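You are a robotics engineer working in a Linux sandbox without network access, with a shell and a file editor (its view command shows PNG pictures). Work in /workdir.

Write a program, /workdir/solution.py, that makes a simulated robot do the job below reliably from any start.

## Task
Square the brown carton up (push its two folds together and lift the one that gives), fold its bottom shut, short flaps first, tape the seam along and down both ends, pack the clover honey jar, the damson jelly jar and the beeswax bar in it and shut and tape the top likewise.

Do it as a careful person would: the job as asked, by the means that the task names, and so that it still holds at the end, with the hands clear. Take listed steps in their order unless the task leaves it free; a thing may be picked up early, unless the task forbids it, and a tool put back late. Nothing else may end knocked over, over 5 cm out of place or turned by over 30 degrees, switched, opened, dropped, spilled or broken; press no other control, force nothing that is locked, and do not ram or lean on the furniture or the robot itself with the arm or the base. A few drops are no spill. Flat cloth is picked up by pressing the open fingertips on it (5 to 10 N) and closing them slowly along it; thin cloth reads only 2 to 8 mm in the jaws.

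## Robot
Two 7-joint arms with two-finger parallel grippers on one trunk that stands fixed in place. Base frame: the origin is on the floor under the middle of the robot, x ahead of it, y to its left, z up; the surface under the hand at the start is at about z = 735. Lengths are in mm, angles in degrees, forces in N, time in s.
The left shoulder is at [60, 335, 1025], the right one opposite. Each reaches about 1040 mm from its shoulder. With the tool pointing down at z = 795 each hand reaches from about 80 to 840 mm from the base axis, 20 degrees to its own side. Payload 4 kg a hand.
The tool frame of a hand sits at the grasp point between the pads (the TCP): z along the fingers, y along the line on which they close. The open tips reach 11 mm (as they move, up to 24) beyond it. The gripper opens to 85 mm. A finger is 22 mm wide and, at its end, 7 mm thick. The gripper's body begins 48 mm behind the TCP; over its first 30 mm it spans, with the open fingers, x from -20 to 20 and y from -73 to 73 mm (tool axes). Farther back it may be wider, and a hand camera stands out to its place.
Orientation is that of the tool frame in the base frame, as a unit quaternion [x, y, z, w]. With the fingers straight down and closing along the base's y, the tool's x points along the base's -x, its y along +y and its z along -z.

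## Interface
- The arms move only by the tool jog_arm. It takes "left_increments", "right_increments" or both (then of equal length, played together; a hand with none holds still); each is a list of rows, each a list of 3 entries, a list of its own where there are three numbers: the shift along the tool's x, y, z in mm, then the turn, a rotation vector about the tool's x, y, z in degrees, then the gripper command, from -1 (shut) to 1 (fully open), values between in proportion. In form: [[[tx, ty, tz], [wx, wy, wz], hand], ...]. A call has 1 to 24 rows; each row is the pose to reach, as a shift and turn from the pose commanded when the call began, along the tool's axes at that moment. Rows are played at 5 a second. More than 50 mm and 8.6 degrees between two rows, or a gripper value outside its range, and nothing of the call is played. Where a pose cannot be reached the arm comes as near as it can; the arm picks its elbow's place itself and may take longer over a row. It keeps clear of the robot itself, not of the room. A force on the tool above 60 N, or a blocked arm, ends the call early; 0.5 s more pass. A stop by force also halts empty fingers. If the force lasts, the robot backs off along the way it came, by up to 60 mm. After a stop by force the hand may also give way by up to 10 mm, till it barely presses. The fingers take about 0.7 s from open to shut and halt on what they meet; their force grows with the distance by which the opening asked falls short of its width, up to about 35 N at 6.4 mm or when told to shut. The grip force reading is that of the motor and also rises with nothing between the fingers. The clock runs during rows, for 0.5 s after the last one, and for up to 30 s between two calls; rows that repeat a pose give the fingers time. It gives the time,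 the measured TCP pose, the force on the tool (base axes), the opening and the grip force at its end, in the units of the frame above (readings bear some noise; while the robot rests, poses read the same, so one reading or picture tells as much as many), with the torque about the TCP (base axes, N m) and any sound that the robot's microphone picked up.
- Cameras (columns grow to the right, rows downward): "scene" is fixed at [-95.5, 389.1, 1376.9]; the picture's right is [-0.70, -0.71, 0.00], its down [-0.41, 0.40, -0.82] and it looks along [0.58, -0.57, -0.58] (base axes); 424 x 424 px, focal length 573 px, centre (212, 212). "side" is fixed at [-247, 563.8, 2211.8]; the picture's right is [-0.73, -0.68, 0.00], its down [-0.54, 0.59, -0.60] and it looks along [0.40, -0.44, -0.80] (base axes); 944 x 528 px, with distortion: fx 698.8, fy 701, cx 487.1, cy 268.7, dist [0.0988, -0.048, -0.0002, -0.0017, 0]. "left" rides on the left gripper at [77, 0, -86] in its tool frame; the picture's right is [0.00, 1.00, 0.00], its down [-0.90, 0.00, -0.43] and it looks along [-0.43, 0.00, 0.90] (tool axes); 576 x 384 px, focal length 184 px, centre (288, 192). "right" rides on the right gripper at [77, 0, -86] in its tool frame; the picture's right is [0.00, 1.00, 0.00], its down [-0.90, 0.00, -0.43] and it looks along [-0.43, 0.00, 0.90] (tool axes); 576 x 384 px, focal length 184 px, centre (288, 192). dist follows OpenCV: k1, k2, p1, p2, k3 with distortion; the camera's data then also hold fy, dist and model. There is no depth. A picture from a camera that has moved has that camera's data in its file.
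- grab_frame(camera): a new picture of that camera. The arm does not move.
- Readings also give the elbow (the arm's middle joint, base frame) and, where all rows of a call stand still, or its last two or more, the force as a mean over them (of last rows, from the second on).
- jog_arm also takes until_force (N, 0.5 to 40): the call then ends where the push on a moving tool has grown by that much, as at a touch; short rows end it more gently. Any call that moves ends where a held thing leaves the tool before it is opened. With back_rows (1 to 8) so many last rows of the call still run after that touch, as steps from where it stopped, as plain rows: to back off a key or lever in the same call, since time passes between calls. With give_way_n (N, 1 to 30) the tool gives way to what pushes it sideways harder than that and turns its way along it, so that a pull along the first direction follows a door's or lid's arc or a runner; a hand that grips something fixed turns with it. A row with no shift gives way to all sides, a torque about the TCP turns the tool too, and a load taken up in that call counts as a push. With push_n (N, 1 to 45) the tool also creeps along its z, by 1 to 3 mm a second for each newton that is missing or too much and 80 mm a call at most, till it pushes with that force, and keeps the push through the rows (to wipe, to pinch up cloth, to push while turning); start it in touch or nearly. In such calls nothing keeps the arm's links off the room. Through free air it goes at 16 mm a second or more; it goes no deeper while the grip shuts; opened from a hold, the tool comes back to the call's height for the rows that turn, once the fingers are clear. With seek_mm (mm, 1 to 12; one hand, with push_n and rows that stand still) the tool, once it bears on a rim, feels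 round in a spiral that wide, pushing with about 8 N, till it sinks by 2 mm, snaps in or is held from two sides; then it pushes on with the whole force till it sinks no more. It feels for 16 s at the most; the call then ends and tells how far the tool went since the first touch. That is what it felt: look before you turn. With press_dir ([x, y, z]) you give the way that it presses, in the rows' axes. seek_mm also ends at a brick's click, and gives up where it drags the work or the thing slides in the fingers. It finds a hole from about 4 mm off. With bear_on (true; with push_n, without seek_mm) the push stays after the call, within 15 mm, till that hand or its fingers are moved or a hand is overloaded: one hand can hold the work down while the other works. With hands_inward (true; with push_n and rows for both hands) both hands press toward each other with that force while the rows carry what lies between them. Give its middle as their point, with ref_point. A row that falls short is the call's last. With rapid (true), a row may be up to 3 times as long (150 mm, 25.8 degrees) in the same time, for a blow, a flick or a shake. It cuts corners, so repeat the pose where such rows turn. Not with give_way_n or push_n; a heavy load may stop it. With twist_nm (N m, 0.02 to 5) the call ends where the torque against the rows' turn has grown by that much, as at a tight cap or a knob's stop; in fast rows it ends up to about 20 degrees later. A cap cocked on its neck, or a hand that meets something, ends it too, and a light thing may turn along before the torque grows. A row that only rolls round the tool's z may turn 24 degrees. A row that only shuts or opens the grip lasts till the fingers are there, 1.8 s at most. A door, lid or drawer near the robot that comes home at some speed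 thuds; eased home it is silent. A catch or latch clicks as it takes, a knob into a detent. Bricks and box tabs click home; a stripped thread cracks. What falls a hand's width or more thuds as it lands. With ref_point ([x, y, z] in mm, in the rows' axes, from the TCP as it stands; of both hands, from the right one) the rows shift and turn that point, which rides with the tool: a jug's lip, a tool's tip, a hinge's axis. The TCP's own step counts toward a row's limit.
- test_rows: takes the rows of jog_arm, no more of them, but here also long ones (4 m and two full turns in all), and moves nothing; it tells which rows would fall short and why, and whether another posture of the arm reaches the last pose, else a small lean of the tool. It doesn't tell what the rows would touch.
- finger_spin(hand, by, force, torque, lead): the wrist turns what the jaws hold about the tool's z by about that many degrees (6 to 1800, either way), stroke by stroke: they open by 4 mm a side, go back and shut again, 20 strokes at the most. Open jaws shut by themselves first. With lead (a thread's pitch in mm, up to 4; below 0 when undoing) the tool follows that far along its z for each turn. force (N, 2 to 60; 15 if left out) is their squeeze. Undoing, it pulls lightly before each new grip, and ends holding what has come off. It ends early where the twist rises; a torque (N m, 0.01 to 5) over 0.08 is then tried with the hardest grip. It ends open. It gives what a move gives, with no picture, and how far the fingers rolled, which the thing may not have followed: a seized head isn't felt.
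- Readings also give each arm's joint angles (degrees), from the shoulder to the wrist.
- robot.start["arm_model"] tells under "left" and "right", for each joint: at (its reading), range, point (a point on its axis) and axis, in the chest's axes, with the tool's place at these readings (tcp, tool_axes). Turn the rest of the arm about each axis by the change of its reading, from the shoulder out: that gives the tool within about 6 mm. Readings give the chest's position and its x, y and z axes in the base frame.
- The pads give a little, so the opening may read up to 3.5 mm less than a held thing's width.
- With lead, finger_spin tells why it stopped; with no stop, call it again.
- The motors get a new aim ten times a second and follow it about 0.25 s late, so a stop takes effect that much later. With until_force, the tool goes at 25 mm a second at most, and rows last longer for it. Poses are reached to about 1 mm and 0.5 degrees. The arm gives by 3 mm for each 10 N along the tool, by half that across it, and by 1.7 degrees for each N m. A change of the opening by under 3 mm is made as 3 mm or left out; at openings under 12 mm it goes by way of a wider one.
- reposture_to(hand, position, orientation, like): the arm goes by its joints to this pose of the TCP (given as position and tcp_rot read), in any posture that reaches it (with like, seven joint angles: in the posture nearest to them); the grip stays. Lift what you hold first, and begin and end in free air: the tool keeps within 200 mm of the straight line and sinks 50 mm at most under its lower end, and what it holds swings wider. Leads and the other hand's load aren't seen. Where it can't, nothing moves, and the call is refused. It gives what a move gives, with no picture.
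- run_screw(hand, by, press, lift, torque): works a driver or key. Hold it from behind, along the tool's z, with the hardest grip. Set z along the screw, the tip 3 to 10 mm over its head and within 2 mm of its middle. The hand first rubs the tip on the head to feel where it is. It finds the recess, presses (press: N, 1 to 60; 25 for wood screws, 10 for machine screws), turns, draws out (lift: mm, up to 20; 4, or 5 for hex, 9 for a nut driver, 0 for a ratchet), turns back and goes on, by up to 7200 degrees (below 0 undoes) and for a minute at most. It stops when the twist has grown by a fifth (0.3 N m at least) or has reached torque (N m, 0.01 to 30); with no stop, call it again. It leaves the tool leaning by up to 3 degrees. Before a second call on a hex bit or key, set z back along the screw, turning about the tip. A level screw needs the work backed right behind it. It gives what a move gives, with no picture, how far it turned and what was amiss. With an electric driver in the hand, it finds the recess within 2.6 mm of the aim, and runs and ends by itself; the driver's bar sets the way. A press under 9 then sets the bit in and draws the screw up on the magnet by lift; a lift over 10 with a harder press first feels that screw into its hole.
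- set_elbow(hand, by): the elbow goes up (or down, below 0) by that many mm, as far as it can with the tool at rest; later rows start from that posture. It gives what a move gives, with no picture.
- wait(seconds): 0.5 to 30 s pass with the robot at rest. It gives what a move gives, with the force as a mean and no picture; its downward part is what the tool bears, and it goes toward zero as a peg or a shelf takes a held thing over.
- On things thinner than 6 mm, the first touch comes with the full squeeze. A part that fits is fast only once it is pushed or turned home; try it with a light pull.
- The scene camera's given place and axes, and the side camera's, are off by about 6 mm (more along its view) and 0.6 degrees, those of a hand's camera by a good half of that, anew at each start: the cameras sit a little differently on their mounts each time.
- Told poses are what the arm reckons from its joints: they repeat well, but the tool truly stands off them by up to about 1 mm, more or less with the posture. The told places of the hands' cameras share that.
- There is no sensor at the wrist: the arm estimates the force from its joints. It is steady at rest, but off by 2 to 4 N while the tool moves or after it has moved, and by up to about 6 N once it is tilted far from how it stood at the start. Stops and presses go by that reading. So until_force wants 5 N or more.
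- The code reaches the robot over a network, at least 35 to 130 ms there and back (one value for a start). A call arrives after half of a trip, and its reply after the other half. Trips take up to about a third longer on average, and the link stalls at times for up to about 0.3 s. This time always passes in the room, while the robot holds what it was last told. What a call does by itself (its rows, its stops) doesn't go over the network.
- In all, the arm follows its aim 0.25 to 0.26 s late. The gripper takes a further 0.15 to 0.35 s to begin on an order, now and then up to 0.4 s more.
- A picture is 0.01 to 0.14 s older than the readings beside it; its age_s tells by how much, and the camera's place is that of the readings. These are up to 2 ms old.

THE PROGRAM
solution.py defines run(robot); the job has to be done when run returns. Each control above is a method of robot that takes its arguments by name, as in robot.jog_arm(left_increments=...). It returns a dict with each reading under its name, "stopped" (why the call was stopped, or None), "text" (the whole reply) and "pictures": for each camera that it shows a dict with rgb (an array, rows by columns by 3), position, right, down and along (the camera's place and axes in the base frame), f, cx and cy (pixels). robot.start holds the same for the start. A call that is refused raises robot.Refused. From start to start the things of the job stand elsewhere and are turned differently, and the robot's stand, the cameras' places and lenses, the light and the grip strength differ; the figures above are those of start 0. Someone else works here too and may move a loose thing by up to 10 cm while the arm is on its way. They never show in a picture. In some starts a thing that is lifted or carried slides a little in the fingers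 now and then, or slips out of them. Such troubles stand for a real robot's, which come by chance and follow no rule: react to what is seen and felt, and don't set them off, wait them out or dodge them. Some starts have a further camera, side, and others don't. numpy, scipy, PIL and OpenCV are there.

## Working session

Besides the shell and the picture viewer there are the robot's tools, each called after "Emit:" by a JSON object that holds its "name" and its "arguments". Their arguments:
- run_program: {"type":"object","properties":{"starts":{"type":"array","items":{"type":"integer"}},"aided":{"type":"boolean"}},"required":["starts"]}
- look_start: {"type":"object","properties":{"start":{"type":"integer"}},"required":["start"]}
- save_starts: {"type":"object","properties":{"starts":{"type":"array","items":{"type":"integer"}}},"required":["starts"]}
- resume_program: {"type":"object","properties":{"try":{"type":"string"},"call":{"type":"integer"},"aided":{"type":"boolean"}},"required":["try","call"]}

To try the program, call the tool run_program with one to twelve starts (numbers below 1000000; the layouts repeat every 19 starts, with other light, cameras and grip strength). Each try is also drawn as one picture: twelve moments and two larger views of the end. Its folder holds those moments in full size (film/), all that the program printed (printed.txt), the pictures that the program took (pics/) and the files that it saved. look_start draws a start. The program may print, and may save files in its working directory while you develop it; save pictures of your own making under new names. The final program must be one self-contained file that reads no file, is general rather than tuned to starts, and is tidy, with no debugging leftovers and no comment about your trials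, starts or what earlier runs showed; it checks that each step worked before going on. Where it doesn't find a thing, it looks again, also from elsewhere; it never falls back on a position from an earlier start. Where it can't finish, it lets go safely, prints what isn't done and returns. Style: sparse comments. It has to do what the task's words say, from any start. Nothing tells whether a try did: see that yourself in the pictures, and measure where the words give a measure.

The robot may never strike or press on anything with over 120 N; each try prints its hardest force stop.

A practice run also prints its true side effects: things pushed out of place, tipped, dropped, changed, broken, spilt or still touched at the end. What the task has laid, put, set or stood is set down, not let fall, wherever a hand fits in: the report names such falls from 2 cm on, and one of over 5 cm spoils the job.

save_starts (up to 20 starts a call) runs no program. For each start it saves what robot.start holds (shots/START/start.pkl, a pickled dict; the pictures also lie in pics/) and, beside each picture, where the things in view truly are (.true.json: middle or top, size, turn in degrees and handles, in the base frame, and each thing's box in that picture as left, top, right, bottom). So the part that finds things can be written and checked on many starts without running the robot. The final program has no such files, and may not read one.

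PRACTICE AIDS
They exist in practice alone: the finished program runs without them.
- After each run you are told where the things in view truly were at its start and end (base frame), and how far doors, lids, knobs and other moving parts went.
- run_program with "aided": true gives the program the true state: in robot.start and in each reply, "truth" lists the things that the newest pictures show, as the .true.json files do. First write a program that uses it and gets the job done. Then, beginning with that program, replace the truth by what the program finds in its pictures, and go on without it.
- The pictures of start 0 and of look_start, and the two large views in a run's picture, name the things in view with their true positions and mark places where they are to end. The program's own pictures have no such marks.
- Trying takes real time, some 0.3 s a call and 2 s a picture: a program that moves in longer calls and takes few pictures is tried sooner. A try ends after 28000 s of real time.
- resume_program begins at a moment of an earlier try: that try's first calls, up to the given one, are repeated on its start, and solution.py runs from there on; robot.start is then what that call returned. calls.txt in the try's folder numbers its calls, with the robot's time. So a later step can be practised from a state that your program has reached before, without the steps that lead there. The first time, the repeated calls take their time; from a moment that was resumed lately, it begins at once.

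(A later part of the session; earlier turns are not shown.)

```bash
cd /workdir/dev; cat job.py
```

```text
PARKED = {LEFT: Pose((470, 130, 1065), tool(90), 85.), RIGHT: Pose((470, -470, 1065), tool(-90), 85.)}
POSTURE = {LEFT: (9, 22, -26, 77, 9, 83, 56), RIGHT: (-55, 26, -57, 81, 22, 84, 88)}
FLOOR = 2 * CARD
HAND = {FLAT: RIGHT, GUN: RIGHT, **dict.fromkeys(GOODS, LEFT)}
TRIES = 3


class Job:
    def __init__(self, robot):
        self.robot, self.hands = robot, Hands(robot)
        self.mounts = {h: np.zeros(6) for h in HANDS}
        self.bench = self.box = self.overhead = self.gun_home = self.held = None

    def view(self, h):
        self.hands.wait(.5)
        return View(self.robot.grab_frame(camera=h)['pictures'][h], self.mounts[h], self.hands.gap(h))

    def park(self):
        """Brings the empty hands up and apart, and unwinds an arm that has come into an odd posture."""
        hands = self.hands
        hands.rise(SAFE)
        hands.attempt({h: [PARKED[h]] for h in HANDS}, step=45.)
        for h in HANDS:
            off = abs(hands.joints(h) - POSTURE[h]).max()
            if off > 55:
                hands.dbg('odd', False, [h])
                hands.attempt({h: [Pose(PARKED[h].p + Z * 45)]})
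            if off > 20 or h in hands.guessed:
                hands.reposture(h, PARKED[h].shifted(Z * 45 * (off > 55)), POSTURE[h])
        if any(norm(hands.aim[h].p - PARKED[h].p) > 1 for h in HANDS):
            hands.move({h: [PARKED[h]] for h in HANDS})
        hands.dbg('parked')

    def sweep(self, shift=0.):
        """Views of the whole table from both hands."""
        self.park()
        views = {h: [] for h in HANDS}
        for x, turn in ((390, 5), (470, 90), (523, 180)):
            self.hands.both(lambda h: Pose((x + shift, SIDE[h] * (255 + shift) - 125, 1065), tool(SIDE[h] * turn)), ())
            for h in HANDS:
                views[h].append(self.view(h))
        return views

    @staticmethod
    def find_anywhere(views, name):
        h, y = {FLAT: (None, -130), GUN: (RIGHT, -500)}.get(name, (LEFT, 130))
        everything = views[LEFT] + views[RIGHT]
        return find_loose(views.get(h, everything), name, Frame(470, y), 360) or find_loose(everything, name, Frame(470, -150), 620)

    def survey(self, attempt):
        """Finds everything, and on these things how the two cameras sit on their mounts."""
        views = self.sweep(40. * (0, 1, -1)[attempt % 3])
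        everything, mounts = views[LEFT] + views[RIGHT], list(self.mounts.values())
        for mount in mounts:
            mount[:] = 0
        sheet, = search(everything, SHEET, Frame(460, -130), 340, cell=5.)
        flat, = fit(everything, [(SHAPES[FLAT], slot_to_left(everything, sheet))], (9, 5, 3), mounts)
        things = {FLAT: flat if flat.fits > .7 else None, **{name: self.find_anywhere(views, name) for name in (GUN, *GOODS)}}
        missing = [name for name, frame in things.items() if frame is None]
        if missing:
            raise Trouble('not found: ' + ', '.join(missing))
        frames = fit(everything, [(SHAPES[name], frame) for name, frame in things.items()], (3, 2), mounts)
        self.bench = Bench(everything, dict(zip(things, frames)))
        self.park()

    def look(self, h, frame, height, turn):
        """A view with the hand's camera over a place, or as near to that as the arm likes."""
        R = tool(turn)
        pose = Pose(frame(0, 0, height) - 54 * R[:, 0], R, 85.)
        for _ in range(15):
            if strain(h, pose):
                pose = pose.shifted(.1 * ((380, SIDE[h] * 300, height) - pose.p))
        self.hands.rise(SAFE, [h])
        self.hands.go(h, pose, step=45.)
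        return self.view(h)

    def goods(self):
        """What is still to be packed, from left to right."""
        things = self.bench.things
        return sorted(set(GOODS) & set(things), key=lambda name: -things[name].y)

    def follow_goods(self, view, but=None):
        things = self.bench.things
        for name in self.goods():
            if name != but:
                things[name] = find_loose([view], name, things[name], 120) or things[name]

    def locate(self, name, turn=None):
        """Looks where a loose thing lies now: from above its last place, else all over the table."""
        things = self.bench.things
        h = HAND[name]
        for _ in range(4):
            last = things[name]
            facing = turn if name in GOODS else wrap(last.yaw, 180) - 180
            middle = Frame(*last(-20, 0)[:2]) if name == GUN else last
            view = self.look(h, middle, SAFE + 40 * (name == FLAT), facing)
            if h == LEFT:
                self.follow_goods(view, name)
            found = find_loose([view], name, last, 130) or self.find_anywhere(self.sweep(), name)
            if found is None:
                break
            things[name] = found
            if found.distance(last) < 30:
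                return found
        raise Trouble(f'the {name} was not found')

    def see_carton(self, shape):
        """Looks at the standing carton from above; None if it does not have that shape."""
        height = max(shape.top + 170, SAFE)
        for above in (0, 70, 0):
            last = self.box
            self.overhead = self.look(RIGHT, last, height + above, last.yaw - 180)
            box = find([self.overhead], CARTON, shape, last, 130, last.yaw + np.arange(-48, 49, 3))
            if box:
                self.box = self.bench.things[CARTON] = box
                if box.distance(last) < 35 and box.seen > .8:
                    return box if box.fits > .6 else None
        return None

    def carton_at_work(self, shape, height, goal=None):
        """The stiff carton's place, after bringing it to where there is room to work on it."""
        goal = goal or self.bench.work
        for _ in range(3):
            box = self.see_carton(shape)
            if box is None:
                raise Trouble('the carton does not stand as it should')
            box = Frame(box.x, box.y, box.yaw)
            if abs(box.x - goal.x) < 15 and abs(box.y - goal.y) < 20 and abs(box.yaw - goal.yaw) < 6:
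                return box
            self.hands.slide(box, goal, height)
            self.box = goal
            self.park()
        raise Trouble('the carton does not stay at the work place')

    def take(self, name, choose):
        """Grips a loose thing in the pose chosen for its place, looking once more on the way down."""
        hands, things = self.hands, self.bench.things
        h = HAND[name]
        for _ in range(4):
            frame = self.locate(name, swing_and_turn(choose(things[name]).R, SIDE[h])[1])
            pose = choose(frame)
            if clearance(hand_balls(pose), self.bench.loose(name)) < -3:
                raise Trouble(f'there is no room to grip the {name}')
            high = Pose(pose.p + Z * 200, pose.R, 85.)
            hands.go(h, Pose(R=pose.R), high.at_height(max(high.p[2], SAFE - 40)), high.shifted(-Z * 100))
            again, = fit([self.view(h)], [(SHAPES[name], frame)])
            hands.dbg(f'again {name} {again.distance(frame):.1f} {again.fits:.2f} {again.seen:.2f}', False, [h])
            if again.fits < .4 or again.distance(frame) > 5:
                continue
            hands.go(h, pose.shifted(Z * 70), step=15)
            if hands.touch(h, -Z * 70, 10):
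                continue
            hands.grip({h: 0. if name == GUN else WIDTH[name] - 6})
            hands.dbg('gripped', False, [h])
            if self.holds(name):
                self.held = name, pose
                return frame, pose
            hands.grip({h: pose.gap})
        raise Trouble(f'the {name} could not be gripped')

    def holds(self, name):
        return -4.5 < self.hands.gap(HAND[name]) - WIDTH[name] < 3

    def set_down(self, pose, gap):
        """Lowers what a hand holds until it stands, lets go and lifts the fingers off it."""
        hands, h = self.hands, HAND[self.held[0]]
        hands.touch(h, Z * (pose.p[2] - 1 - hands.aim[h].p[2]), 8)
        hands.dbg('set', False, [h])
        hands.move({h: [Pose(gap=gap)] * 6}, letting_go=True)
        self.held = None
        hands.shift(h, Z * 50, step=15, letting_go=True)

    def put_back(self):
        name, pose = self.held
        hands, h = self.hands, HAND[name]
        hands.rise(SAFE - 20, [h], step=20)
        hands.go(h, Pose(pose.p, pose.R).at_height(SAFE - 20), Pose(pose.p + Z * 30), step=25, turn=6)
        self.set_down(pose, pose.gap)

    def carry(self, goal, lift):
        """Carries what a hand holds low over the table to a goal and sets it down."""
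        name, pose = self.held
        hands, h, start = self.hands, HAND[name], self.bench.things[name]

        def at(k, z):
            frame = start.toward(goal, k)
            return Pose(frame.place(start.local(pose.p)) + Z * z, frame.R @ start.R.T @ pose.R)
        hands.go(h, at(0, lift), step=8)
        hands.go(h, at(.5, lift), at(1, lift), step=14, turn=4)
        self.bench.things[name] = goal
        self.set_down(at(1, 0), pose.gap)

    def move_gun(self, goal, arrived):
        """Slides the gun to a goal, unless it has arrived where it should be."""
        for attempt in range(5):
            if arrived(self.locate(GUN)):
                return
            if attempt < 4:
                gun, _ = self.take(GUN, lambda gun: gun_grip(gun, 0, 180 * (abs(wrap(goal.yaw - gun.yaw)) < 110)))
                self.gun_home = self.gun_home or gun
                self.carry(Frame(goal.x, goal.y, gun.yaw + np.clip(wrap(goal.yaw - gun.yaw), -110, 110)), 4)
                self.park()
        raise Trouble('the tape gun does not stay where it is laid')

    def ready_gun(self, attempt=0):
        def handy(gun):
            return gun.y < -605 and gun.x < 570 and -5 < gun.yaw < 32 and strain(RIGHT, gun_grip(gun, GUN_LEAN)) < 8
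        self.move_gun(self.bench.gun_stand(), handy)

    def make_room(self):
        """Moves goods aside that lie on the work place or too cramped to be packed."""
        bench = self.bench
        self.follow_goods(self.view(LEFT))
        for name in self.goods():
            if bench.in_the_way(name, bench.things[name]) or bench.grasp(name, bench.things[name])[1] < 6:
                self.park()
                _, pose = self.take(name, lambda frame: bench.grasp(name, frame, (0, 20, 35, -20))[0])
                self.carry(*bench.aside(name, pose))
                if bench.in_the_way(name, self.locate(name, 90)):
                    raise Trouble(f'the {name} is still in the way')
                self.park()

    def stand_up(self, attempt):
        """Slides the flat carton to the work place, opens it and stands it on its top flaps."""
        hands, bench = self.hands, self.bench
        if not (self.box and self.see_carton(TUBE)):
            tube = hands.open_tube(self.flat_at_work())
            hands.clasp_tube(tube)
            self.box = Frame(bench.work.x, bench.work.y, 3)
            hands.roll_over(tube, ON_SIDE + 6, self.box, ON_FLAPS, 81., 58., 8.)
            hands.leave_ends(self.box, ON_FLAPS)
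            self.park()
            if not self.see_carton(TUBE):
                raise Trouble('the carton does not stand')
        del bench.things[FLAT]

    def flat_at_work(self):
        bench = self.bench
        goal = Frame(bench.work.x, bench.work.y - HALF_WIDTH)
        for _ in range(7):
            flat = self.locate(FLAT)
            flat = Frame(flat.x, flat.y, wrap(flat.yaw), 0, *flat.folds)
            if abs(flat.x - goal.x) < 10 and abs(flat.y - goal.y) < 20 and abs(flat.yaw) < 4 and flat.folds[0] < 13:
                return flat
            step = goal if abs(flat.yaw) < 80 else goal.turned(flat.yaw - 70 * np.sign(flat.yaw))
            self.hands.drag_flat([flat] + bench.flat_way(flat, step))
            bench.things[FLAT] = step
            self.park()
        raise Trouble('the flat carton does not slide to the work place')

    def square_up(self, attempt):
        work = self.bench.work
        for _ in range(4):
            tube = self.see_carton(TUBE)
            if tube is None:
                raise Trouble('the carton does not stand')
            if abs(tube.skew) < 5 and tube.distance(work) < 15 and abs(tube.yaw - work.yaw) < 6:
                return
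            self.hands.square(tube, work, 45. if tube.skew < -3 else 0.)
            self.box = work
            self.park()
        raise Trouble('the corners do not stay square')

    def fold_bottom(self, attempt):
        if attempt == 0 or not self.folded(BOTTOM_UP):
            if attempt:
                self.square_up(attempt)
            self.hands.fold_bottom(Frame(self.box.x, self.box.y, self.box.yaw + self.box.skew / 3))
            self.park()
            if not self.folded(BOTTOM_UP):
                raise Trouble('the flaps do not stay folded')

    def folded(self, shape, angle=42.):
        box = self.see_carton(shape)
        return box is not None and min(box.folds) > angle

    def seal(self, shape, height, attempt):
        """Tapes the upper seam and lays the gun down again."""
        hands = self.hands
        self.ready_gun()
        box = self.carton_at_work(shape, height)
        if attempt and self.sealed(shape, height):
            return
        gun, pose = self.take(GUN, lambda gun: gun_grip(gun, GUN_LEAN))
        roller = (gun(*ROLLER, GUN_HEIGHT) - pose.p) @ pose.R - hands.lag(RIGHT) @ pose.R * (1, 0, 1)
        hands.tape(box, height, pose.R.T @ gun.R, roller, attempt)
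        hands.go(RIGHT, Pose(pose.p + Z * 45, pose.R), Pose(pose.p + Z * 25), step=20, turn=7)
        self.set_down(pose, pose.gap)
        self.park()
        if not self.sealed(shape, height):
            raise Trouble('the tape is not on all the way')

    def sealed(self, shape, height):
        """Looks at both ends of the carton for tape along the seam and down the walls."""
        if not self.folded(shape, 80.):
            return False
        box, top, views, shares = self.box, height + LID, [], []
        for h in HANDS:
            views.append(self.look(h, Frame(*box(0, SIDE[h] * 240)[:2]), top + 110, box.yaw - 180 * (h == RIGHT)))
            shares.append(tape_share(views[-1:], box, [(SIDE[h] * END, top - depth) for depth in range(12, 45, 4)]))
            self.park()
        shares.append(tape_share(views, box, [(y, top) for y in range(-100, 101, 5)]))
        self.hands.dbg(f'TAPE {shares}', False, [])
        return min(shares) > .93

    def turn_upright(self, attempt):
        work, halfway = self.bench.work, self.bench.halfway
        if attempt == 0 or self.see_carton(BOTTOM_UP) and self.seam_on_top():
            self.hands.turn_over(self.carton_at_work(BOTTOM_UP, ON_FLAPS), ON_FLAPS, halfway, ON_SIDE)
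            self.box = halfway
            self.park()
        if attempt == 0 or self.see_carton(ON_ITS_SIDE):
            self.hands.turn_over(self.carton_at_work(ON_ITS_SIDE, ON_SIDE, halfway), ON_SIDE, work, UPRIGHT)
            self.box = work
            self.park()
        if not self.see_carton(OPEN_BOX) or self.seam_on_top():
            raise Trouble('the carton does not stand upright')

    def seam_on_top(self):
        """Tells the taped bottom from the open top, whose outlines are alike."""
        return tape_share([self.overhead], self.box, [(y, ON_FLAPS + LID) for y in range(-90, 91, 10)]) > .6

    def packed(self, name):
        """Whether the last view into the carton shows another colour than the floor's at a thing's place."""
        square = np.linspace(-16, 16, 17)
        place = colour_at([self.overhead], patch(self.box, square, SLOTS[name][0] + square, SHAPES[name].top + FLOOR))
        floor = colour_at([self.overhead], patch(self.box, np.r_[-62:-44:3, 46:63:3], 2 * square, TABLE + FLOOR))
        return norm(np.diff(np.log((place + 1) / (floor + 1)))) > .17

    def pack(self, name, attempt):
        box = self.carton_at_work(OPEN_BOX, UPRIGHT)
        if attempt == 0 or not self.packed(name):
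            self.park()
            self.put_in(name, box)
            self.park()
            if not (self.see_carton(OPEN_BOX) and self.packed(name)):
                raise Trouble(f'the {name} is not at its place in the carton')
        del self.bench.things[name]

    def put_in(self, name, box):
        hands = self.hands
        y, lean, height = SLOTS[name]
        _, pose = self.take(name, lambda frame: self.bench.grasp(name, frame)[0])
        goal = Pose(box(0, y, TABLE + FLOOR + height), box.tool(90, lean, 90))
        high = Pose(box(0, y * .55, UPRIGHT + 200), box.tool(90, max(lean, 0), 90))
        rim = Pose(box(0, y * .7, TABLE + 160), box.tool(90, max(lean, -12), 90))
        hands.shift(LEFT, Z * 12, step=5)
        hands.rise(high.p[2], [LEFT], step=25)
        hands.go(LEFT, Pose(box(0, 260, high.p[2])), high, step=25)
        hands.go(LEFT, rim, goal.shifted(Z * 50), step=15, turn=4)
        self.set_down(goal, WIDTH[name] + 7)
        hands.go(LEFT, rim, high, step=20)

    def fold_top(self, attempt):
        if attempt == 0 or not self.folded(SHUT_BOX):
            self.hands.fold_top(self.carton_at_work(OPEN_BOX, UPRIGHT))
            self.park()
            if not self.folded(SHUT_BOX):
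                raise Trouble('the flaps do not stay folded')

    def tidy(self, attempt):
        home = self.gun_home
        if home:
            self.move_gun(home, lambda gun: gun.distance(home) < 20 and abs(wrap(gun.yaw - home.yaw)) < 10)
        self.park()

    def recover(self):
        """Draws the hands back from the work, puts back what one of them holds, and parks them."""
        hands = self.hands
        if self.held and not self.holds(self.held[0]):
            self.held = None
        for h in HANDS:
            aim = hands.aim[h]
            if aim.p[2] < SAFE - 30 and not (self.held and HAND[self.held[0]] == h):
                hands.attempt({h: [Pose(gap=min(85., hands.gap(h) + 10))] * 5})
                hands.attempt({h: [hands.aim[h].shifted(-aim.R[:, 2] * 35)]}, step=10)
                hands.attempt({h: [hands.aim[h].at_height(SAFE)]}, step=20)
        if self.held:
            hands.attempt({h: [PARKED[h]] for h in HANDS if h != HAND[self.held[0]]})
            self.put_back()
        self.park()

    def recovered(self):
        """Whether the hands got clear and empty; if not, what is held is at least set down where it is."""
        for last_resort in (False, False, True):
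            try:
                if last_resort and self.held:
                    name, pose = self.held
                    self.set_down(pose, pose.gap)
                self.recover()
                return True
            except Trouble as trouble:
                self.hands.dbg('trouble', True)
                print(f'Trouble in letting go: {trouble}')
        return False

    def run(self):
        steps = [('find the things', self.survey), ('make room', self.ready_gun),
                 ('open the carton', self.stand_up), ('square it up', self.square_up),
                 ('fold the bottom', self.fold_bottom), ('tape the bottom', partial(self.seal, BOTTOM_UP, ON_FLAPS)),
                 ('turn the carton upright', self.turn_upright),
                 *[('pack the ' + name, partial(self.pack, name)) for name in GOODS],
                 ('fold the top', self.fold_top), ('tape the top', partial(self.seal, SHUT_BOX, UPRIGHT)),
                 ('put the tape gun back', self.tidy)]
        steps = steps[FIRST(self):STOP]
        for k, (what, step) in enumerate(steps):
            self.hands.dbg('STEP ' + what, False, [], self)
            if not self.persist(what, step):
                if step != self.tidy and not self.held:
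                    self.persist(*steps[-1])
                print('Not done: ' + ', '.join(what for what, _ in steps[k:-1] or steps[-1:]))
                return
        print('Done.')

    def persist(self, what, step):
        for attempt in range(TRIES):
            try:
                if self.bench and self.goods() and step != self.tidy:
                    self.make_room()
                step(attempt)
                return True
            except Trouble as trouble:
                self.hands.dbg('trouble', True)
                print(f'Trouble at "{what}": {trouble}')
            if not self.recovered():
                break
        return False


def run(robot):
    Job(robot).run()
```

```bash
cd /workdir/dev; cat plan.py hands.py dbg.py; cat sm.sh lg.sh
```

```text
FOOTPRINTS = {
    FLAT: [(rectangle(-128, 128, -186, 188), 13)],
    GUN: [(np.vstack([circle(*ROLL, ROLL_RADIUS), circle(*ROLLER, 16), [(-46, -30), (-46, 28)]]), 60),
          (rectangle(-153, -23, -29, -6), 45)],
    CARTON: [(rectangle(-FLANK, FLANK, -END, END), 230)],
    BAR: [(rectangle(-43, 43, -21, 21), 25)],
    CLOVER: [(circle(0, 0, 27), 67)], DAMSON: [(circle(0, 0, 27), 67)]}
WIDTH = {CLOVER: 54., DAMSON: 54., BAR: 42., GUN: 22.}
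# Where each thing goes along the carton, how the hand leans to fit in there, and how high it grips.
SLOTS = {CLOVER: (77.5, -20., 52.), DAMSON: (-76.5, 40., 52.), BAR: (0., 15., 28.)}
GUN_GRIP, GUN_LEAN, GUN_HEIGHT = (-44., -17.3), 45., TABLE + 29


def footprint(name, frame):
    """Points round a thing, at the height of its top."""
    points = []
    for outline, height in FOOTPRINTS[name]:
        hull = cv2.convexHull(np.float32(outline))[:, 0]
        for a, b in zip(hull, np.roll(hull, -1, axis=0)):
            points.append(prism(np.linspace(a, b, math.ceil(norm(b - a) / 8), endpoint=False), TABLE + height))
    return frame.place(np.vstack(points))


def hand_balls(pose):
    """The hand and wrist as balls: x, y, z and radius."""
    half = pose.gap / 2
    balls = [(0, 0, z, 45) for z in (-90, -130, -180, -240, -300)] + [(-42, 0, -102, 22)]
    for side in (-1, 1):
        balls += [(0, side * (half + 1), 2, 11), (0, side * (half + 7), -18, 13), (0, side * (42 + half / 4), -45, 21),
                  (0, side * 45, -72, 21), (80, side * 18, -99, 24)]
    balls = np.array(balls, float)
    return np.column_stack([pose.p + balls[:, :3] @ pose.R.T, balls[:, 3]])


def load_balls(name, frame, lift=0.):
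    return np.column_stack([prism(footprint(name, frame)[:, :2], TABLE + lift), np.zeros(len(footprint(name, frame)))])


def clearance(balls, obstacles):
    """The least distance from balls to posts that stand on the table; below them it counts sideways."""
    above = np.maximum(balls[:, 2:3] - obstacles[:, 2], 0)
    return (np.hypot(cdist(balls[:, :2], obstacles[:, :2]), above) - balls[:, 3:]).min()


def gun_grip(gun, lean, turn=180.):
    return Pose(gun(*GUN_GRIP, GUN_HEIGHT), gun.tool(turn, lean, 180), 55.)


def clasp(h, frame, height, roll=0., squeeze=0., gap=85., lean=58., skew=0.):
    """A hand's fingertips on an end wall, with the carton rolled about its long axis."""
    side = SIDE[h]
    R = rot(Y, roll - 72) @ tool(side * 90, lean, side * 90)
    point = frame(0, side * (END + 11 * abs(R[1, 0]) - squeeze), height - side * skew * sin(roll))
    return tip_at(point, frame.R @ R, gap)


class Bench:
    """The table top as surveyed: its near edge, what stands fixed on it or ends it, and the loose things."""

    def __init__(self, views, things):
        self.things = things
        cell = 5.
        xs, ys = np.arange(110, 900, cell), np.arange(-950, 650, cell)
        grid = np.stack(np.broadcast_arrays(xs[:, None], ys, TABLE), axis=-1)
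        bare, plain = (np.uint8(np.max([view.sample(mask(view), view.project(grid)) for view in views], axis=0) > .6)
                       for mask in (View.table, View.plain))
        covered = np.zeros_like(bare)
        for name, frame in things.items():
            for outline, _ in FOOTPRINTS[name]:
                cells = (frame.place(prism(outline, 0))[:, :2] - (xs[0], ys[0])) / cell
                cv2.fillPoly(covered, [cv2.convexHull(np.int32(np.rint(cells[:, ::-1])))], 1)
        middle = (ys > -700) & (ys < 400) & (covered == 0)
        share = (bare * middle).sum(axis=1) / middle.sum(axis=1)
        self.edge = xs[(share < .55) & (xs < 420)].max(initial=130) + cell
        free = bare | cv2.dilate(covered, np.ones((3, 3)))
        free[xs < self.edge + 15] = free[(xs[:, None] < 500) & (abs(ys + 150) < 600) & (plain == 0)] = 1
        count, labels = cv2.connectedComponents(cv2.morphologyEx(1 - free, cv2.MORPH_OPEN, np.ones((3, 3))))
        maybe_hidden = cv2.dilate(covered, np.ones((17, 17))) > 0
        self.blocked = (labels > 0) & (np.bincount(labels[~maybe_hidden], minlength=count)[labels] > 80)
        self.corner, self.cell = np.array([xs[0], ys[0]]), cell
        shell = self.blocked & (cv2.erode(np.uint8(self.blocked), np.ones((3, 3))) == 0)
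        inner = self.blocked & (cv2.erode(np.uint8(self.blocked), np.ones((41, 41))) == 0)
        inner[np.arange(len(xs)) % 4 > 0] = inner[:, np.arange(len(ys)) % 4 > 0] = False
        self.fixed = prism(grid[shell | inner][:, :2], TABLE + 270)
        ahead = self.fixed[(abs(self.fixed[:, 1] + 275) < 205) & (self.fixed[:, 0] > 480), 0]
        self.work = Frame(min(max(445, self.edge + 122), ahead.min(initial=900) - 139), -205, 25)
        self.halfway = Frame(self.work.x, self.work.y - 45, 12)
        self.swept = np.vstack([hand_balls(clasp(LEFT, frame, height, 0, -22)) for frame, height in
                                ((self.work.turned(-25), ON_SIDE - 22), (self.halfway, ON_SIDE), (self.work, ON_FLAPS))])

    def loose(self, *but):
        return np.vstack([footprint(name, frame) for name, frame in self.things.items() if name not in but])

    def obstacles(self, *but):
        return np.vstack([self.fixed, self.loose(*but)])

    def bears(self, frame):
        """Whether a place lies well on the table."""
        i, j = np.int32((frame.origin[:2] - self.corner) / self.cell)
        return frame.x > self.edge + 45 and not self.blocked[i, j]

    def grasp(self, name, frame, leans=()):
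        """The best pose to take a jar or the bar in, by default leaning as for packing, and how much room that has."""
        obstacles, height = self.obstacles(name), TABLE + SLOTS[name][2]
        turns = [t for t in frame.yaw + np.arange(-2, 3) * 180 if -15 <= t <= 310] if name == BAR else range(0, 301, 15)

        def rated(turn, lean):
            pose = Pose(frame(0, 0, height), tool(turn, lean, turn), 85. if name != BAR else 70.)
            room = min(clearance(hand_balls(pose), obstacles), 25) - strain(LEFT, pose) - strain(LEFT, pose.shifted(Z * 200))
            return room - abs(turn - 100) / 50 - abs(lean) / 8, pose, room
        return max((rated(turn, lean) for turn in turns for lean in leans or SLOTS[name][1:2]),
                   key=lambda option: option[0])[1:]

    def in_the_way(self, name, frame, margin=0.):
        points = footprint(name, frame)
        on_work = (points[:, 1] < 60 + margin) & (points[:, 0] < self.work.x + 145 + margin)
        return on_work.any() or clearance(self.swept, points) < 20 + margin

    def aside(self, name, pose):
        """A roomy place left of the work for a thing held in a pose, and how high to carry it there."""
        frame, obstacles = self.things[name], self.obstacles(name)
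        others = [other for key, other in self.things.items() if key != name and key in GOODS]

        def rated(goal):
            room = clearance(np.array([[goal.x, goal.y, TABLE, 0]]), obstacles)
            shortage = max(0, 85 - room) + sum(max(0, 125 - goal.distance(other)) for other in others)
            return 6 * (shortage + strain(LEFT, pose.shifted(goal.origin - frame.origin))) + goal.distance(frame)

        def way_room(goal, lift):
            balls = np.vstack([hand_balls(pose.shifted(Z * lift)), load_balls(name, frame, lift)])
            steps = np.linspace(0, 1, 2 + int(goal.distance(frame) / 12))
            return [clearance(balls + np.r_[(goal.origin - frame.origin) * k, 0], obstacles) for k in steps]
        goals = [Frame(x, y, frame.yaw) for x in range(280, 621, 20) for y in range(115, 400, 20)]
        goals = sorted((goal for goal in goals if self.bears(goal) and not self.in_the_way(name, goal, 10)), key=rated)
        goals = [goal for goal in goals[:60] if self.grasp(name, goal)[1] > 15]
        for lift in (20, 85):
            for goal in goals:
                room = way_room(goal, lift)
                if rated(goal) < rated(goals[0]) + 150 and min(room) > min(6, room[0] - 1):
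                    return goal, lift
        raise Trouble(f'no place was found for the {name}')

    def gun_stand(self):
        """The nearest place where the gun is out of the way and can be taken from behind."""
        gun, obstacles = self.things[GUN], self.obstacles(GUN, FLAT)

        def rated(goal):
            grip = gun_grip(goal, GUN_LEAN)
            room = clearance(np.vstack([load_balls(GUN, goal), hand_balls(grip)]), obstacles)
            shortage = max(0, 20 - room) + strain(RIGHT, grip) + max(0, self.edge + 110 - goal.x)
            return 10 * shortage + goal.distance(gun) + 2 * abs(wrap(goal.yaw - gun.yaw))
        return min((Frame(x, y, yaw) for x in range(440, 541, 20) for y in (-620, -640) for yaw in (5, 15, 25)), key=rated)

    def flat_way(self, flat, goal):
        """Frames along which the flat carton slides to a goal with the most room."""
        obstacles = self.obstacles(FLAT, CARTON)

        def way(back, moved, turned):
            middle = flat.toward(goal, moved)
            middle = Frame(middle.x - back, middle.y, flat.toward(goal, turned).yaw)
            return [a.toward(b, k) for a, b in ((flat, middle), (middle, goal)) for k in (.25, .5, .75, 1)]

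        def rated(option):
            frames = way(*option)
            room = [clearance(load_balls(FLAT, frame), obstacles) - max(0, self.edge + 60 - frame.x) for frame in frames]
            return sum(min(r, 15) for r in room) + 5 * min(min(room), 8) - option[0] / 10 - 3 * abs(option[1] - option[2])
        return way(*max(((b, m, t) for b in (0, 25, 50, 90) for m in (.1, .5, .9) for t in (.1, .5, .9)), key=rated))


class Hands(Arms):
    """What the hands do to the carton, given where it is."""

    def drag_flat(self, way):
        """Slides the flat carton along a list of frames under two fingertips."""
        middle = way[len(way) // 2].yaw
        flip = middle - wrap(middle, 180)

        def leaning(h, frame, z, lean):
            point = frame.turned(-flip)(0, SIDE[h] * 95, z)
            R = tool(np.clip(middle - flip, -10, 25), 12, middle - flip + SIDE[h] * 90)
            R = rot(np.cross(Z, shoulder(h) - way[0].origin), lean) @ R
            return tip_at(point + Z * (11 * abs(R[2, 0]) + 7 * abs(R[2, 1])), R)
        leans = {h: min((0, 10, 20, 30), key=lambda lean: strain(h, leaning(h, way[0], TABLE + 200, lean))) for h in HANDS}

        def on(h, frame, z):
            return leaning(h, frame, z, leans[h])
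        self.both(on, (way[0], TABLE + 200), (way[0], TABLE + 40))
        self.both(on, (way[0], TABLE + 20), step=10)
        self.both(on, (way[0], TABLE + 5), step=3)
        self.dbg('press')
        self.both(on, *[(frame, TABLE + 5) for frame in way[1:]], step=12, turn=4)
        self.both(on, (way[-1], TABLE + 30), step=8)

    def open_tube(self, flat):
        """Pushes the two folds together and swings the right one up until the walls stand square."""
        def finger(h, y, z, lean=10):
            return tip_at(flat(0, y, z), flat.tool(0, lean, 90 * SIDE[h]))

        def outside(h, z):
            return finger(h, SIDE[h] * (FLAT_END + 17), z + (h == RIGHT) * arc(start)[1])

        def arc(angle):
            return 2 * HALF_WIDTH * np.array([cos(2) - cos(angle), sin(angle) - sin(2)])

        def tip(h):
            return flat.local(self.position(h) + self.orientation(h)[:, 2] * tip_length(0))

        def table_level(h):
            if not self.touch(h, -Z * 28, 5) or tip(h)[2] > TABLE + 7:
                raise Trouble('the table was not felt beside the folds')
            return tip(h)[2]

        def stage(h, angle):
            squeeze, lean = np.interp(angle, (8, 20, 40), (9, 5, 3)), np.interp(angle, (20, 40, 65), (10, 25, 42))
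            if h == LEFT:
                return finger(h, y[h] - squeeze * .8, level[h] + (lean - 10) * .06, lean)
            return finger(h, *(arc(angle) + (y[h] + squeeze, level[h])))
        start = max(2, flat.folds[0] - 5)
        self.both(outside, (SAFE - 20,), (TABLE + 45,))
        self.both(outside, (TABLE + 22,), step=10)
        level = {LEFT: table_level(LEFT) + .3}
        level[RIGHT] = (level[LEFT] if start > 2 else table_level(RIGHT)) + 7
        self.both(lambda h: outside(h, level[h]), ())
        self.go(LEFT, finger(LEFT, FLAT_END + 7, level[LEFT]), step=4)
        if not self.touch(RIGHT, flat.R @ Y * 42, 8):
            raise Trouble('the folds were not felt')
        y = {LEFT: tip(LEFT)[1], RIGHT: tip(RIGHT)[1] - arc(start)[0]}
        self.dbg(f'folds {y} {level}')
        self.both(stage, (start,), step=1)
        self.both(stage, (8,), step=1)
        self.dbg('a8')
        self.both(stage, *[(angle,) for angle in np.r_[9.5:20:1.5, 20:86.1:2.75]])
        self.dbg('a86', True)
        return Frame(*flat(0, tip(LEFT)[1] - 7 - END)[:2], flat.yaw)

    def clasp_tube(self, tube):
        """Brings the fingertips from the folds onto the end walls, keeping the tube from springing back."""
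        high = {LEFT: -22., RIGHT: 42.}
        self.both(lambda h: clasp(h, tube, ON_SIDE + high[h], gap=0), (), step=8, turn=4)
        self.dbg('slid', True)
        self.both(lambda h, k: clasp(h, tube, ON_SIDE + 12 * k + high[h] * (1 - k), gap=81 * k),
                  *[(k,) for k in np.linspace(0, 1, 9)[1:]])
        self.both(clasp, (tube, ON_SIDE + 6, 0, 0, 81), step=3)
        self.dbg('opened', True)

    def roll_over(self, start, low, goal, high, gap=60., lean=52., skew=0.):
        """Turns the clasped carton a quarter about its long axis, near side up, and sets it down."""
        def hand(h, frame, z, roll, squeeze, spread=4.):
            return clasp(h, frame, z, roll, squeeze, gap + spread, lean, skew)
        self.both(hand, (start, low, 0, 7, 0.), step=1.5, letting_go=True)
        self.dbg('squeeze')
        if (self.lag(LEFT) - self.lag(RIGHT)) @ start.R[:, 1] < 4:
            raise Trouble('the carton was not felt between the hands')
        peak = TABLE + 165
        way = []
        for k in np.linspace(0, 1, 21):
            base = low + (high - low) * k + 12
            way.append((start.toward(goal, k), base + (peak - base) * sin(180 * k) ** .6, 90 * k, 7))
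        # A fingertip that lifts off stops the call and slackens the clasp: clasp again and go on.
        for again in range(6):
            stopped = self.attempt({h: [hand(h, *row) for row in way] for h in HANDS}, step=18)
            if not stopped:
                break
            self.dbg('rollstop ' + stopped)
            if LOST not in stopped or again == 5:
                raise Trouble(stopped)
            way = way[np.argmin([angle_between(hand(LEFT, *row).R, self.orientation(LEFT)) for row in way]):]
        self.dbg('rolled', True)
        self.both(hand, (goal, high, 90, 6), (goal, high - 5, 90, 2), step=2, letting_go=True)
        self.both(hand, (goal, high - 5, 90, -22), step=4, letting_go=True)

    def reach_ends(self, box, height, lean=48):
        self.both(clasp, (box, SAFE - 15, 72, -35, 60, min(lean, 40)), (box, height, 72, -22, 60, lean))

    def leave_ends(self, box, height, lean=48):
< truncated lines 278-281 >
...between the hands and turns it a quarter."""
        self.reach_ends(box, low)
        self.both(clasp, *[(box, low, roll, -22, 60, 48) for roll in (48, 24, 0)], step=20)
        self.both(clasp, (box, low, 0, 0, 60, 52), step=5)
        self.roll_over(box, low, goal, high)
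        self.leave_ends(goal, high)

    def slide(self, box, goal, height):
        """Slides the stiff carton along the table between the hands."""
        def hand(h, frame, squeeze):
            return clasp(h, frame, height + 25, 72, squeeze, 60, 30)
        self.reach_ends(box, height + 25, 30)
        self.both(hand, (box, 5), step=4)
        self.dbg('slide', True)
        self.both(hand, *[(box.toward(goal, k), 5) for k in (.25, .5, .75, 1)], step=8, turn=3, letting_go=True)
        self.both(hand, (goal, -22), step=4, letting_go=True)
        self.leave_ends(goal, height + 25, 30)

    def square(self, tube, goal, bend):
        """Takes both short flaps, works the corners past square so that they stay, and puts the carton at the goal."""
        def pinch(h, frame, skew, z, gap):
            return Pose(Frame(frame.x, frame.y, frame.yaw)(0, SIDE[h] * HALF_LENGTH, ON_FLAPS + z), frame.tool(180 + skew), gap)
        self.both(pinch, (tube, tube.skew, 190, 48))
        self.both(pinch, (tube, tube.skew, 113, 48), step=20)
        self.grip({h: 0. for h in HANDS})
        self.dbg('pinched', True)
        if not all(1 < self.gap(h) < 8 for h in HANDS):
            self.grip({h: 48. for h in HANDS})
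            raise Trouble('a short flap was missed')
        self.both(pinch, (goal, 0, 113, 0), (goal, bend, 113, 0), step=10, turn=4)
        self.wait(15)
        self.both(pinch, (goal, 0, 113, 0), turn=4)
        self.grip({h: 48. for h in HANDS})
        self.both(pinch, (goal, 0, 190, 48), step=20)

    @staticmethod
    def on_short_flap(h, box, height, angle, radius, x=0., reach=11.):
        inward = radius * sin(angle) - reach * np.clip((90 - angle) / 15, -1, 1)
        return box(x, SIDE[h] * (HALF_LENGTH - inward), height + SHORT_HINGE + radius * cos(angle) + 2)

    def fold_long_flaps(self, hands, box, height, y):
        """Folds the near flap with the left hand, the far one with the right, and keeps them pressed."""
        def tip(h, inward, z):
            point = box(-SIDE[h] * (HALF_WIDTH - inward), y, height + LONG_HINGE + z)
            return tip_at(point, box.tool(90 - SIDE[h] * 90, 45, SIDE[h] * 90))
        self.move({h: [tip(h, 25, 110), tip(h, -30, 110), tip(h, -30, 74)] for h in hands})
        arc = [(a, np.interp(a, (0, 25, 55), (70, 58, 48))) for a in np.linspace(0, 102, 18)]
        self.move({h: [tip(h, r * sin(a) - 14 * cos(a), r * cos(a) + 7 * sin(a)) for a, r in arc] for h in hands}, step=10)

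    def leave_long_flaps(self, box):
        self.wait(15)
        self.both(lambda h, out, up: self.aim[h].shifted(box.R @ (-SIDE[h] * out, 0, up)),
                  (8, 35), (25, 75), (28, 135), step=20)

    def fold_bottom(self, box):
        """Bends the short flaps far enough in to stay level, then folds the long flaps over them."""
        def tip(h, angle):
            point = self.on_short_flap(h, box, ON_FLAPS, angle, 56)
            return tip_at(point, box.tool(90, np.interp(angle, (105, 150), (22, 10)), SIDE[h] * 90))
        self.both(lambda h: tip(h, -20).shifted(Z * 70), ())
        self.both(tip, *[(a,) for a in np.linspace(-20, 150, 22)], step=12)
        self.dbg('deep', True)
        self.wait(10)
        self.both(lambda h: self.aim[h].shifted(Z * 175), (), step=15)
        self.dbg('short', True)
        self.fold_long_flaps(HANDS, box, ON_FLAPS, 0)
        self.dbg('long', True)
        self.leave_long_flaps(box)

    def fold_top(self, box):
        """One open hand keeps both short flaps down on the jars until the first long flap lies over them."""
        def tip(h, angle):
            if h == RIGHT:
                point = self.on_short_flap(h, box, UPRIGHT, angle, np.interp(angle, (50, 98), (58, 45)), 40, 9)
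                return tip_at(point, box.tool(180, 40, -90))
            point = self.on_short_flap(h, box, UPRIGHT, angle, np.interp(angle, (50, 98), (58, 68)), -33, 1)
            R = box.tool(0, np.interp(angle, (50, 95), (20, 0)), 90)
            return tip_at(point - 42.5 * R[:, 1], R, 85.)
        self.both(lambda h: tip(h, -22).shifted(Z * 70), ())
        self.both(tip, *[(a,) for a in np.linspace(-22, 98, 18)], step=12)
        self.shift(RIGHT, Z * 100, step=15)
        self.go(LEFT, tip_at(box(-33, 0, TABLE + 71), box.tool(0), 85.), step=4)
        self.dbg('short', True)
        self.fold_long_flaps([RIGHT], box, UPRIGHT, -45)
        self.dbg('far', True)
        self.shift(LEFT, Z * 125, step=15)
        self.fold_long_flaps([LEFT], box, UPRIGHT, -15)
        self.dbg('long', True)
        self.leave_long_flaps(box)

    def tape(self, box, height, gun_axes, roller_place, firmer):
        """Rolls one strip up the right end, along the seam and down the left end, and cuts it.

        The left hand keeps the long flaps down meanwhile. The gun's axes and roller are given in the right tool's frame.
        """
        top = height + LID

        def gun(y, z, pitch):
            R = box.R @ rot(X, pitch) @ np.column_stack([-Z, -Y, -X]) @ gun_axes.T
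            return Pose(box(0, y, top + z) - R @ roller_place, R, 0.)

        def straddle(z, gap=60.):
            return tip_at(box(0, 78, top + 7 + z), box.tool(90, 40, 90), gap)

        def aside(z):
            return tip_at(box(58, 15, top + 6 + z), box.tool(45, 42, 45))

        def roller():
            return box.local(self.position(RIGHT) + self.orientation(RIGHT) @ roller_place) - Z * top

        def lag(y, z):
            return roller()[1:] - (y, z)

        def press(y, z, pitch, outward, wanted, free):
            """Presses the roller on the card until the arm gives by so much more than in free air; returns that aim."""
            aim = np.array([y, z], float)
            for _ in range(7):
                self.go(RIGHT, gun(*aim, pitch), step=3, turn=3)
                missing = wanted + firmer - (lag(*aim) - free) @ outward
                show(f'missing {missing:.1f} free {free} aim {aim}')
                if -1 < missing < .7:
                    return aim
                aim -= np.multiply(outward, np.clip(1.1 * missing, -5, 4))
            raise Trouble('the card was not felt with the roller')

        def show(tag, picture=False):
            self.dbg(f'{tag} roller {roller()}', picture, [RIGHT])

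        def roll_up():
            self.shift(RIGHT, Z * 12, step=4)
            self.go(RIGHT, self.aim[RIGHT].shifted(Z * 33), beside, step=20, turn=7)
            self.go(RIGHT, gun(-136, -TAIL - 8, 33), step=15)
            self.go(RIGHT, gun(-134, -TAIL, 33), step=3)
            free = lag(-134, -TAIL)
            wall, _ = press(-touching, -TAIL, 33, (-1, 0), 7.3, free)
            self.go(RIGHT, gun(wall, -12, 33), step=5)
            show('upA')
            self.go(RIGHT, gun(wall, 14, 33), gun(-112, 15, 20), gun(-108, 11, 12), step=3, turn=3)
            return press(-100, 7.5, 6, (0, 1), 5., free)[1]

        def roll_along(level):
            self.go(RIGHT, gun(-70, level, -3), gun(-25, level, -6), step=7, turn=3)
            show('half', True)
            self.go(LEFT, straddle(-4, 68), straddle(40, 68), step=6, letting_go=True)
            self.go(LEFT, aside(40).shifted(box.R @ (20, 60, 0)), aside(20))
            self.go(LEFT, aside(-10), step=4)
            self.go(RIGHT, gun(40, level, -12), step=7, turn=3)
            show('mid')
            # Left to itself, the elbow would now swing back over the shoulder toward the trunk.
            self.lower_elbow(RIGHT, 1315)
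            show('elbow')
            self.go(RIGHT, gun(105, level, -20), step=7, turn=3)
            show('endtop')
            self.go(RIGHT, gun(120, level + 1, -20), gun(127, level, -22), gun(131, 6, -28), step=3, turn=3)

        def roll_down():
            self.go(RIGHT, gun(131, 5, -52), gun(131, 2, -52), gun(131, -1, -52), turn=4)
            wall, _ = press(touching, -7, -52, (1, 0), 6., lag(131, -1))
            self.go(RIGHT, gun(wall, -TAIL, -52), step=5)
            show('wallB', True)
            heard = len(self.sounds)
            for pitch in (-40, -34, -28, -22):
                if 'snap' not in self.sounds[heard:]:
                    self.go(RIGHT, gun(wall, -TAIL, pitch), turn=2)
                    show(f'cut{pitch}')
            self.go(RIGHT, gun(160, -TAIL, -35), gun(170, 40, -25), step=12)

        def withdraw():
            _, y, z = roller()
            if z < 30:
                self.shift(RIGHT, box.R @ (0, 35 * np.sign(y) * (abs(y) > END), 0), step=12)
                self.shift(RIGHT, Z * ((80 - z) if y > -END else 20), step=12)
            self.shift(LEFT, Z * 30, step=15, letting_go=True)
            self.shift(LEFT, -170 * self.aim[LEFT].R[:, 2], letting_go=True)
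            if y > 60:
                show('up')
                self.lower_elbow(RIGHT, 1360)
                show('elbow')
            if y > -END:
                self.go(RIGHT, gun(min(y, 100), 80, 0), gun(-160, 60, 10), step=25, turn=6)
            self.go(RIGHT, beside, step=25, turn=6)
            show('back')
        touching, beside = END + ROLLER_RADIUS - 7, gun(-205, TABLE + 80 - top, 30)
        self.go(LEFT, straddle(110), straddle(60))
        self.go(LEFT, straddle(0), step=8)
        self.go(LEFT, straddle(-9), step=3)
        self.dbg('straddle', True, [LEFT])
        try:
            roll_along(roll_up())
            roll_down()
        finally:
            withdraw()


import glob, pickle, sys, traceback, time
np.set_printoptions(precision=1, suppress=True, linewidth=200)
LOG = open('log.txt', 'w'); COUNT = [0]; LAST = {}
def log(*a): print(*a, file=LOG, flush=True)


def truth(reply):
    return {x['name']: x for x in reply.get('truth') or []}


def state(T):
    out = [''.join(w[0] for w in k.split()[2:]) + f"={t['now']:.0f}" for k, t in sorted(T.items()) if 'now' in t and not k.endswith(('back wall', 'right wall'))]
    if 'brown carton left wall' in T and 'brown carton right wall' in T:
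        l, r = (np.array(T[f'brown carton {k} wall']['centre']) for k in ('left', 'right'))
        out += [f"| box {(l + r) / 2} {wrap(bearing(l - r) - 90, 180):.1f}"]
    out += [f"| {k.split()[0]} {t['centre']} {t.get('yaw', '')} {t.get('tilt', '')}" for k, t in T.items() if k.endswith(('jar', 'bar', 'gun', 'brown carton'))]
    return ' '.join(out).replace('.0,', ',').replace('.0]', ']').replace('.0 ', ' ')


def snap(arms, cam, name):
    r = arms.robot.grab_frame(camera=cam)
    p = r['pictures'][cam]; COUNT[0] += 1
    cv2.imwrite(f'd{COUNT[0]:03d}_{name}.png', p['rgb'][:, :, ::-1])
    if cam in HANDS:
        pickle.dump(dict(pic=p, truth=r.get('truth'), gap=arms.gap(cam), aim=(arms.position(cam), arms.orientation(cam)), mount=LAST.get('mounts', {}).get(cam)), open(f'd{COUNT[0]:03d}_{name}.pkl', 'wb'))
    if r.get('truth'): log(f'   ST{COUNT[0]}', state(truth(r)))
    return p


def F(f): return f and (f.x, f.y, f.yaw, f.skew)
def G(t): return t and Frame(*t)


def FIRST(job):
    if not RESUME: return 0
    D = pickle.load(open(glob.glob(f'/workdir/runs/{RESUME[0]}/step{RESUME[1]:02d}.pkl')[0], 'rb'))
    b = job.bench = Bench.__new__(Bench); b.__dict__.update(D['bench'])
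    b.things = {k: G(v) for k, v in D['things'].items()}; b.work, b.halfway = G(D['work']), G(D['halfway'])
    job.box, job.gun_home = G(D['box']), G(D['home'])
    for h in HANDS: job.mounts[h][:] = D['mounts'][h]
    LAST['step'] = RESUME[1]; LAST['calls'] = D['calls']; LAST['mounts'] = job.mounts
    return RESUME[1]


def dbg(a, tag, picture=False, hands=HANDS, job=None):
    if job:
        k = LAST['step'] = LAST.get('step', 0) + 1
        b = job.bench
        if b: pickle.dump(dict(bench={k: v for k, v in b.__dict__.items() if k not in ('things', 'work', 'halfway')}, things={k: F(v) for k, v in b.things.items()},
                               work=F(b.work), halfway=F(b.halfway), box=F(job.box), home=F(job.gun_home), mounts=job.mounts, calls=LAST.get('calls')), open(f'step{k - 1:02d}.pkl', 'wb'))
        tag += f' #{k - 1}'
    log(f"[{tag}] t={a.reading['clock']} n={LAST.get('calls')}", *a.sounds[getattr(a, 'told', 0):])
    a.told = len(a.sounds)
    for h in hands:
        log('  ', h[0], a.position(h), 'lag', a.lag(h), 'F', a.force(h), 'T', a.torque(h), a.gap(h), ' '.join(f'{q:.0f}' for q in a.joints(h)))
    if picture and (PICTURES or tag == 'trouble'):
        snap(a, 'scene', tag.split()[0])
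    if tag == 'trouble': log(traceback.format_exc()[-900:])


def view(self, h):
    self.hands.wait(.5)
    LAST['mounts'] = self.mounts
    return View(snap(self.hands, h, h), self.mounts[h], self.hands.gap(h))


_note = Arms.note
def note(self, reply):
    _note(self, reply)
    extra = [l[:170] for l in reply['text'].split('\n') if l and not l.startswith(('clock', 'left_', 'right_', 'chest', 'left joints', 'right joints', 'heard', 'stops so far', 'stopped in row', 'waited'))]
    if extra: log('   NOTE', extra)
    if reply['stopped'] and LOST in reply['stopped']: log('   LOST', reply['clock'], reply['stopped'][:32], sys._getframe(3).f_code.co_name, sys._getframe(4).f_code.co_name, sys._getframe(5).f_code.co_name)


_find = find
def find(views, name, *a, **k):
    f = _find(views, name, *a, **k)
    log('   find', name, f and f'{f.x:.1f} {f.y:.1f} {f.yaw:.1f} sk {f.skew:.1f} fits {f.fits:.2f} seen {f.seen:.2f}' + (f' folds {np.array(f.folds)}' if f.folds[0] > 1 else ''))
    return f


_Bench = Bench.__init__
def bench(self, *a):
    _Bench(self, *a); log('BENCH', self.edge, self.work.x, {k[:4]: (round(f.x), round(f.y), round(f.yaw)) for k, f in self.things.items()}, LAST['mounts'])


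class Counting:
    def __init__(self, robot): self.__dict__['r'] = robot
    def __getattr__(self, k):
        v = getattr(self.r, k)
        if k in ('jog_arm', 'wait', 'grab_frame', 'reposture_to', 'test_rows', 'set_elbow'): LAST['calls'] = LAST.get('calls', 0) + 1
        return v


PICTURES = False
RESUME, STOP = None, None
Arms.note, Arms.dbg, Job.view, Bench.__init__ = note, dbg, view, bench
_run = run
def run(robot):
    t = time.time(); _run(Counting(robot)); print('real', round(time.time() - t))
#!/bin/bash
# summary of runs: sm.sh 052 053
for p in "$@"; do for r in /workdir/runs/$p*; do echo "== $(basename $r): $(grep -v '^real' $r/printed.txt | tr '\n' ';' | cut -c1-600) $(grep real $r/printed.txt)"
grep -E "TAPE|NOTE|odd|rollstop" $r/log.txt | sed -E 's/np.float64//g; s/ t=[0-9.]+//; s/^ +//' | cut -c1-200; done; done
#!/bin/bash
# lg.sh RUN 'from' 'to' : compact log
awk "/$2/,/${3:-XXXX}/" /workdir/runs/$1*/log.txt | grep -v "^  File\|^    \|^Trace\|^$" | sed -E 's/; the commanded pose.*//; s/np.float64//g; s/ST([0-9]+) ([a-z]+=-?[0-9]+ )*/ST\1 /; s/  +/ /g; s/ T \[[^]]*\]//' | cut -c1-${4:-200}
```

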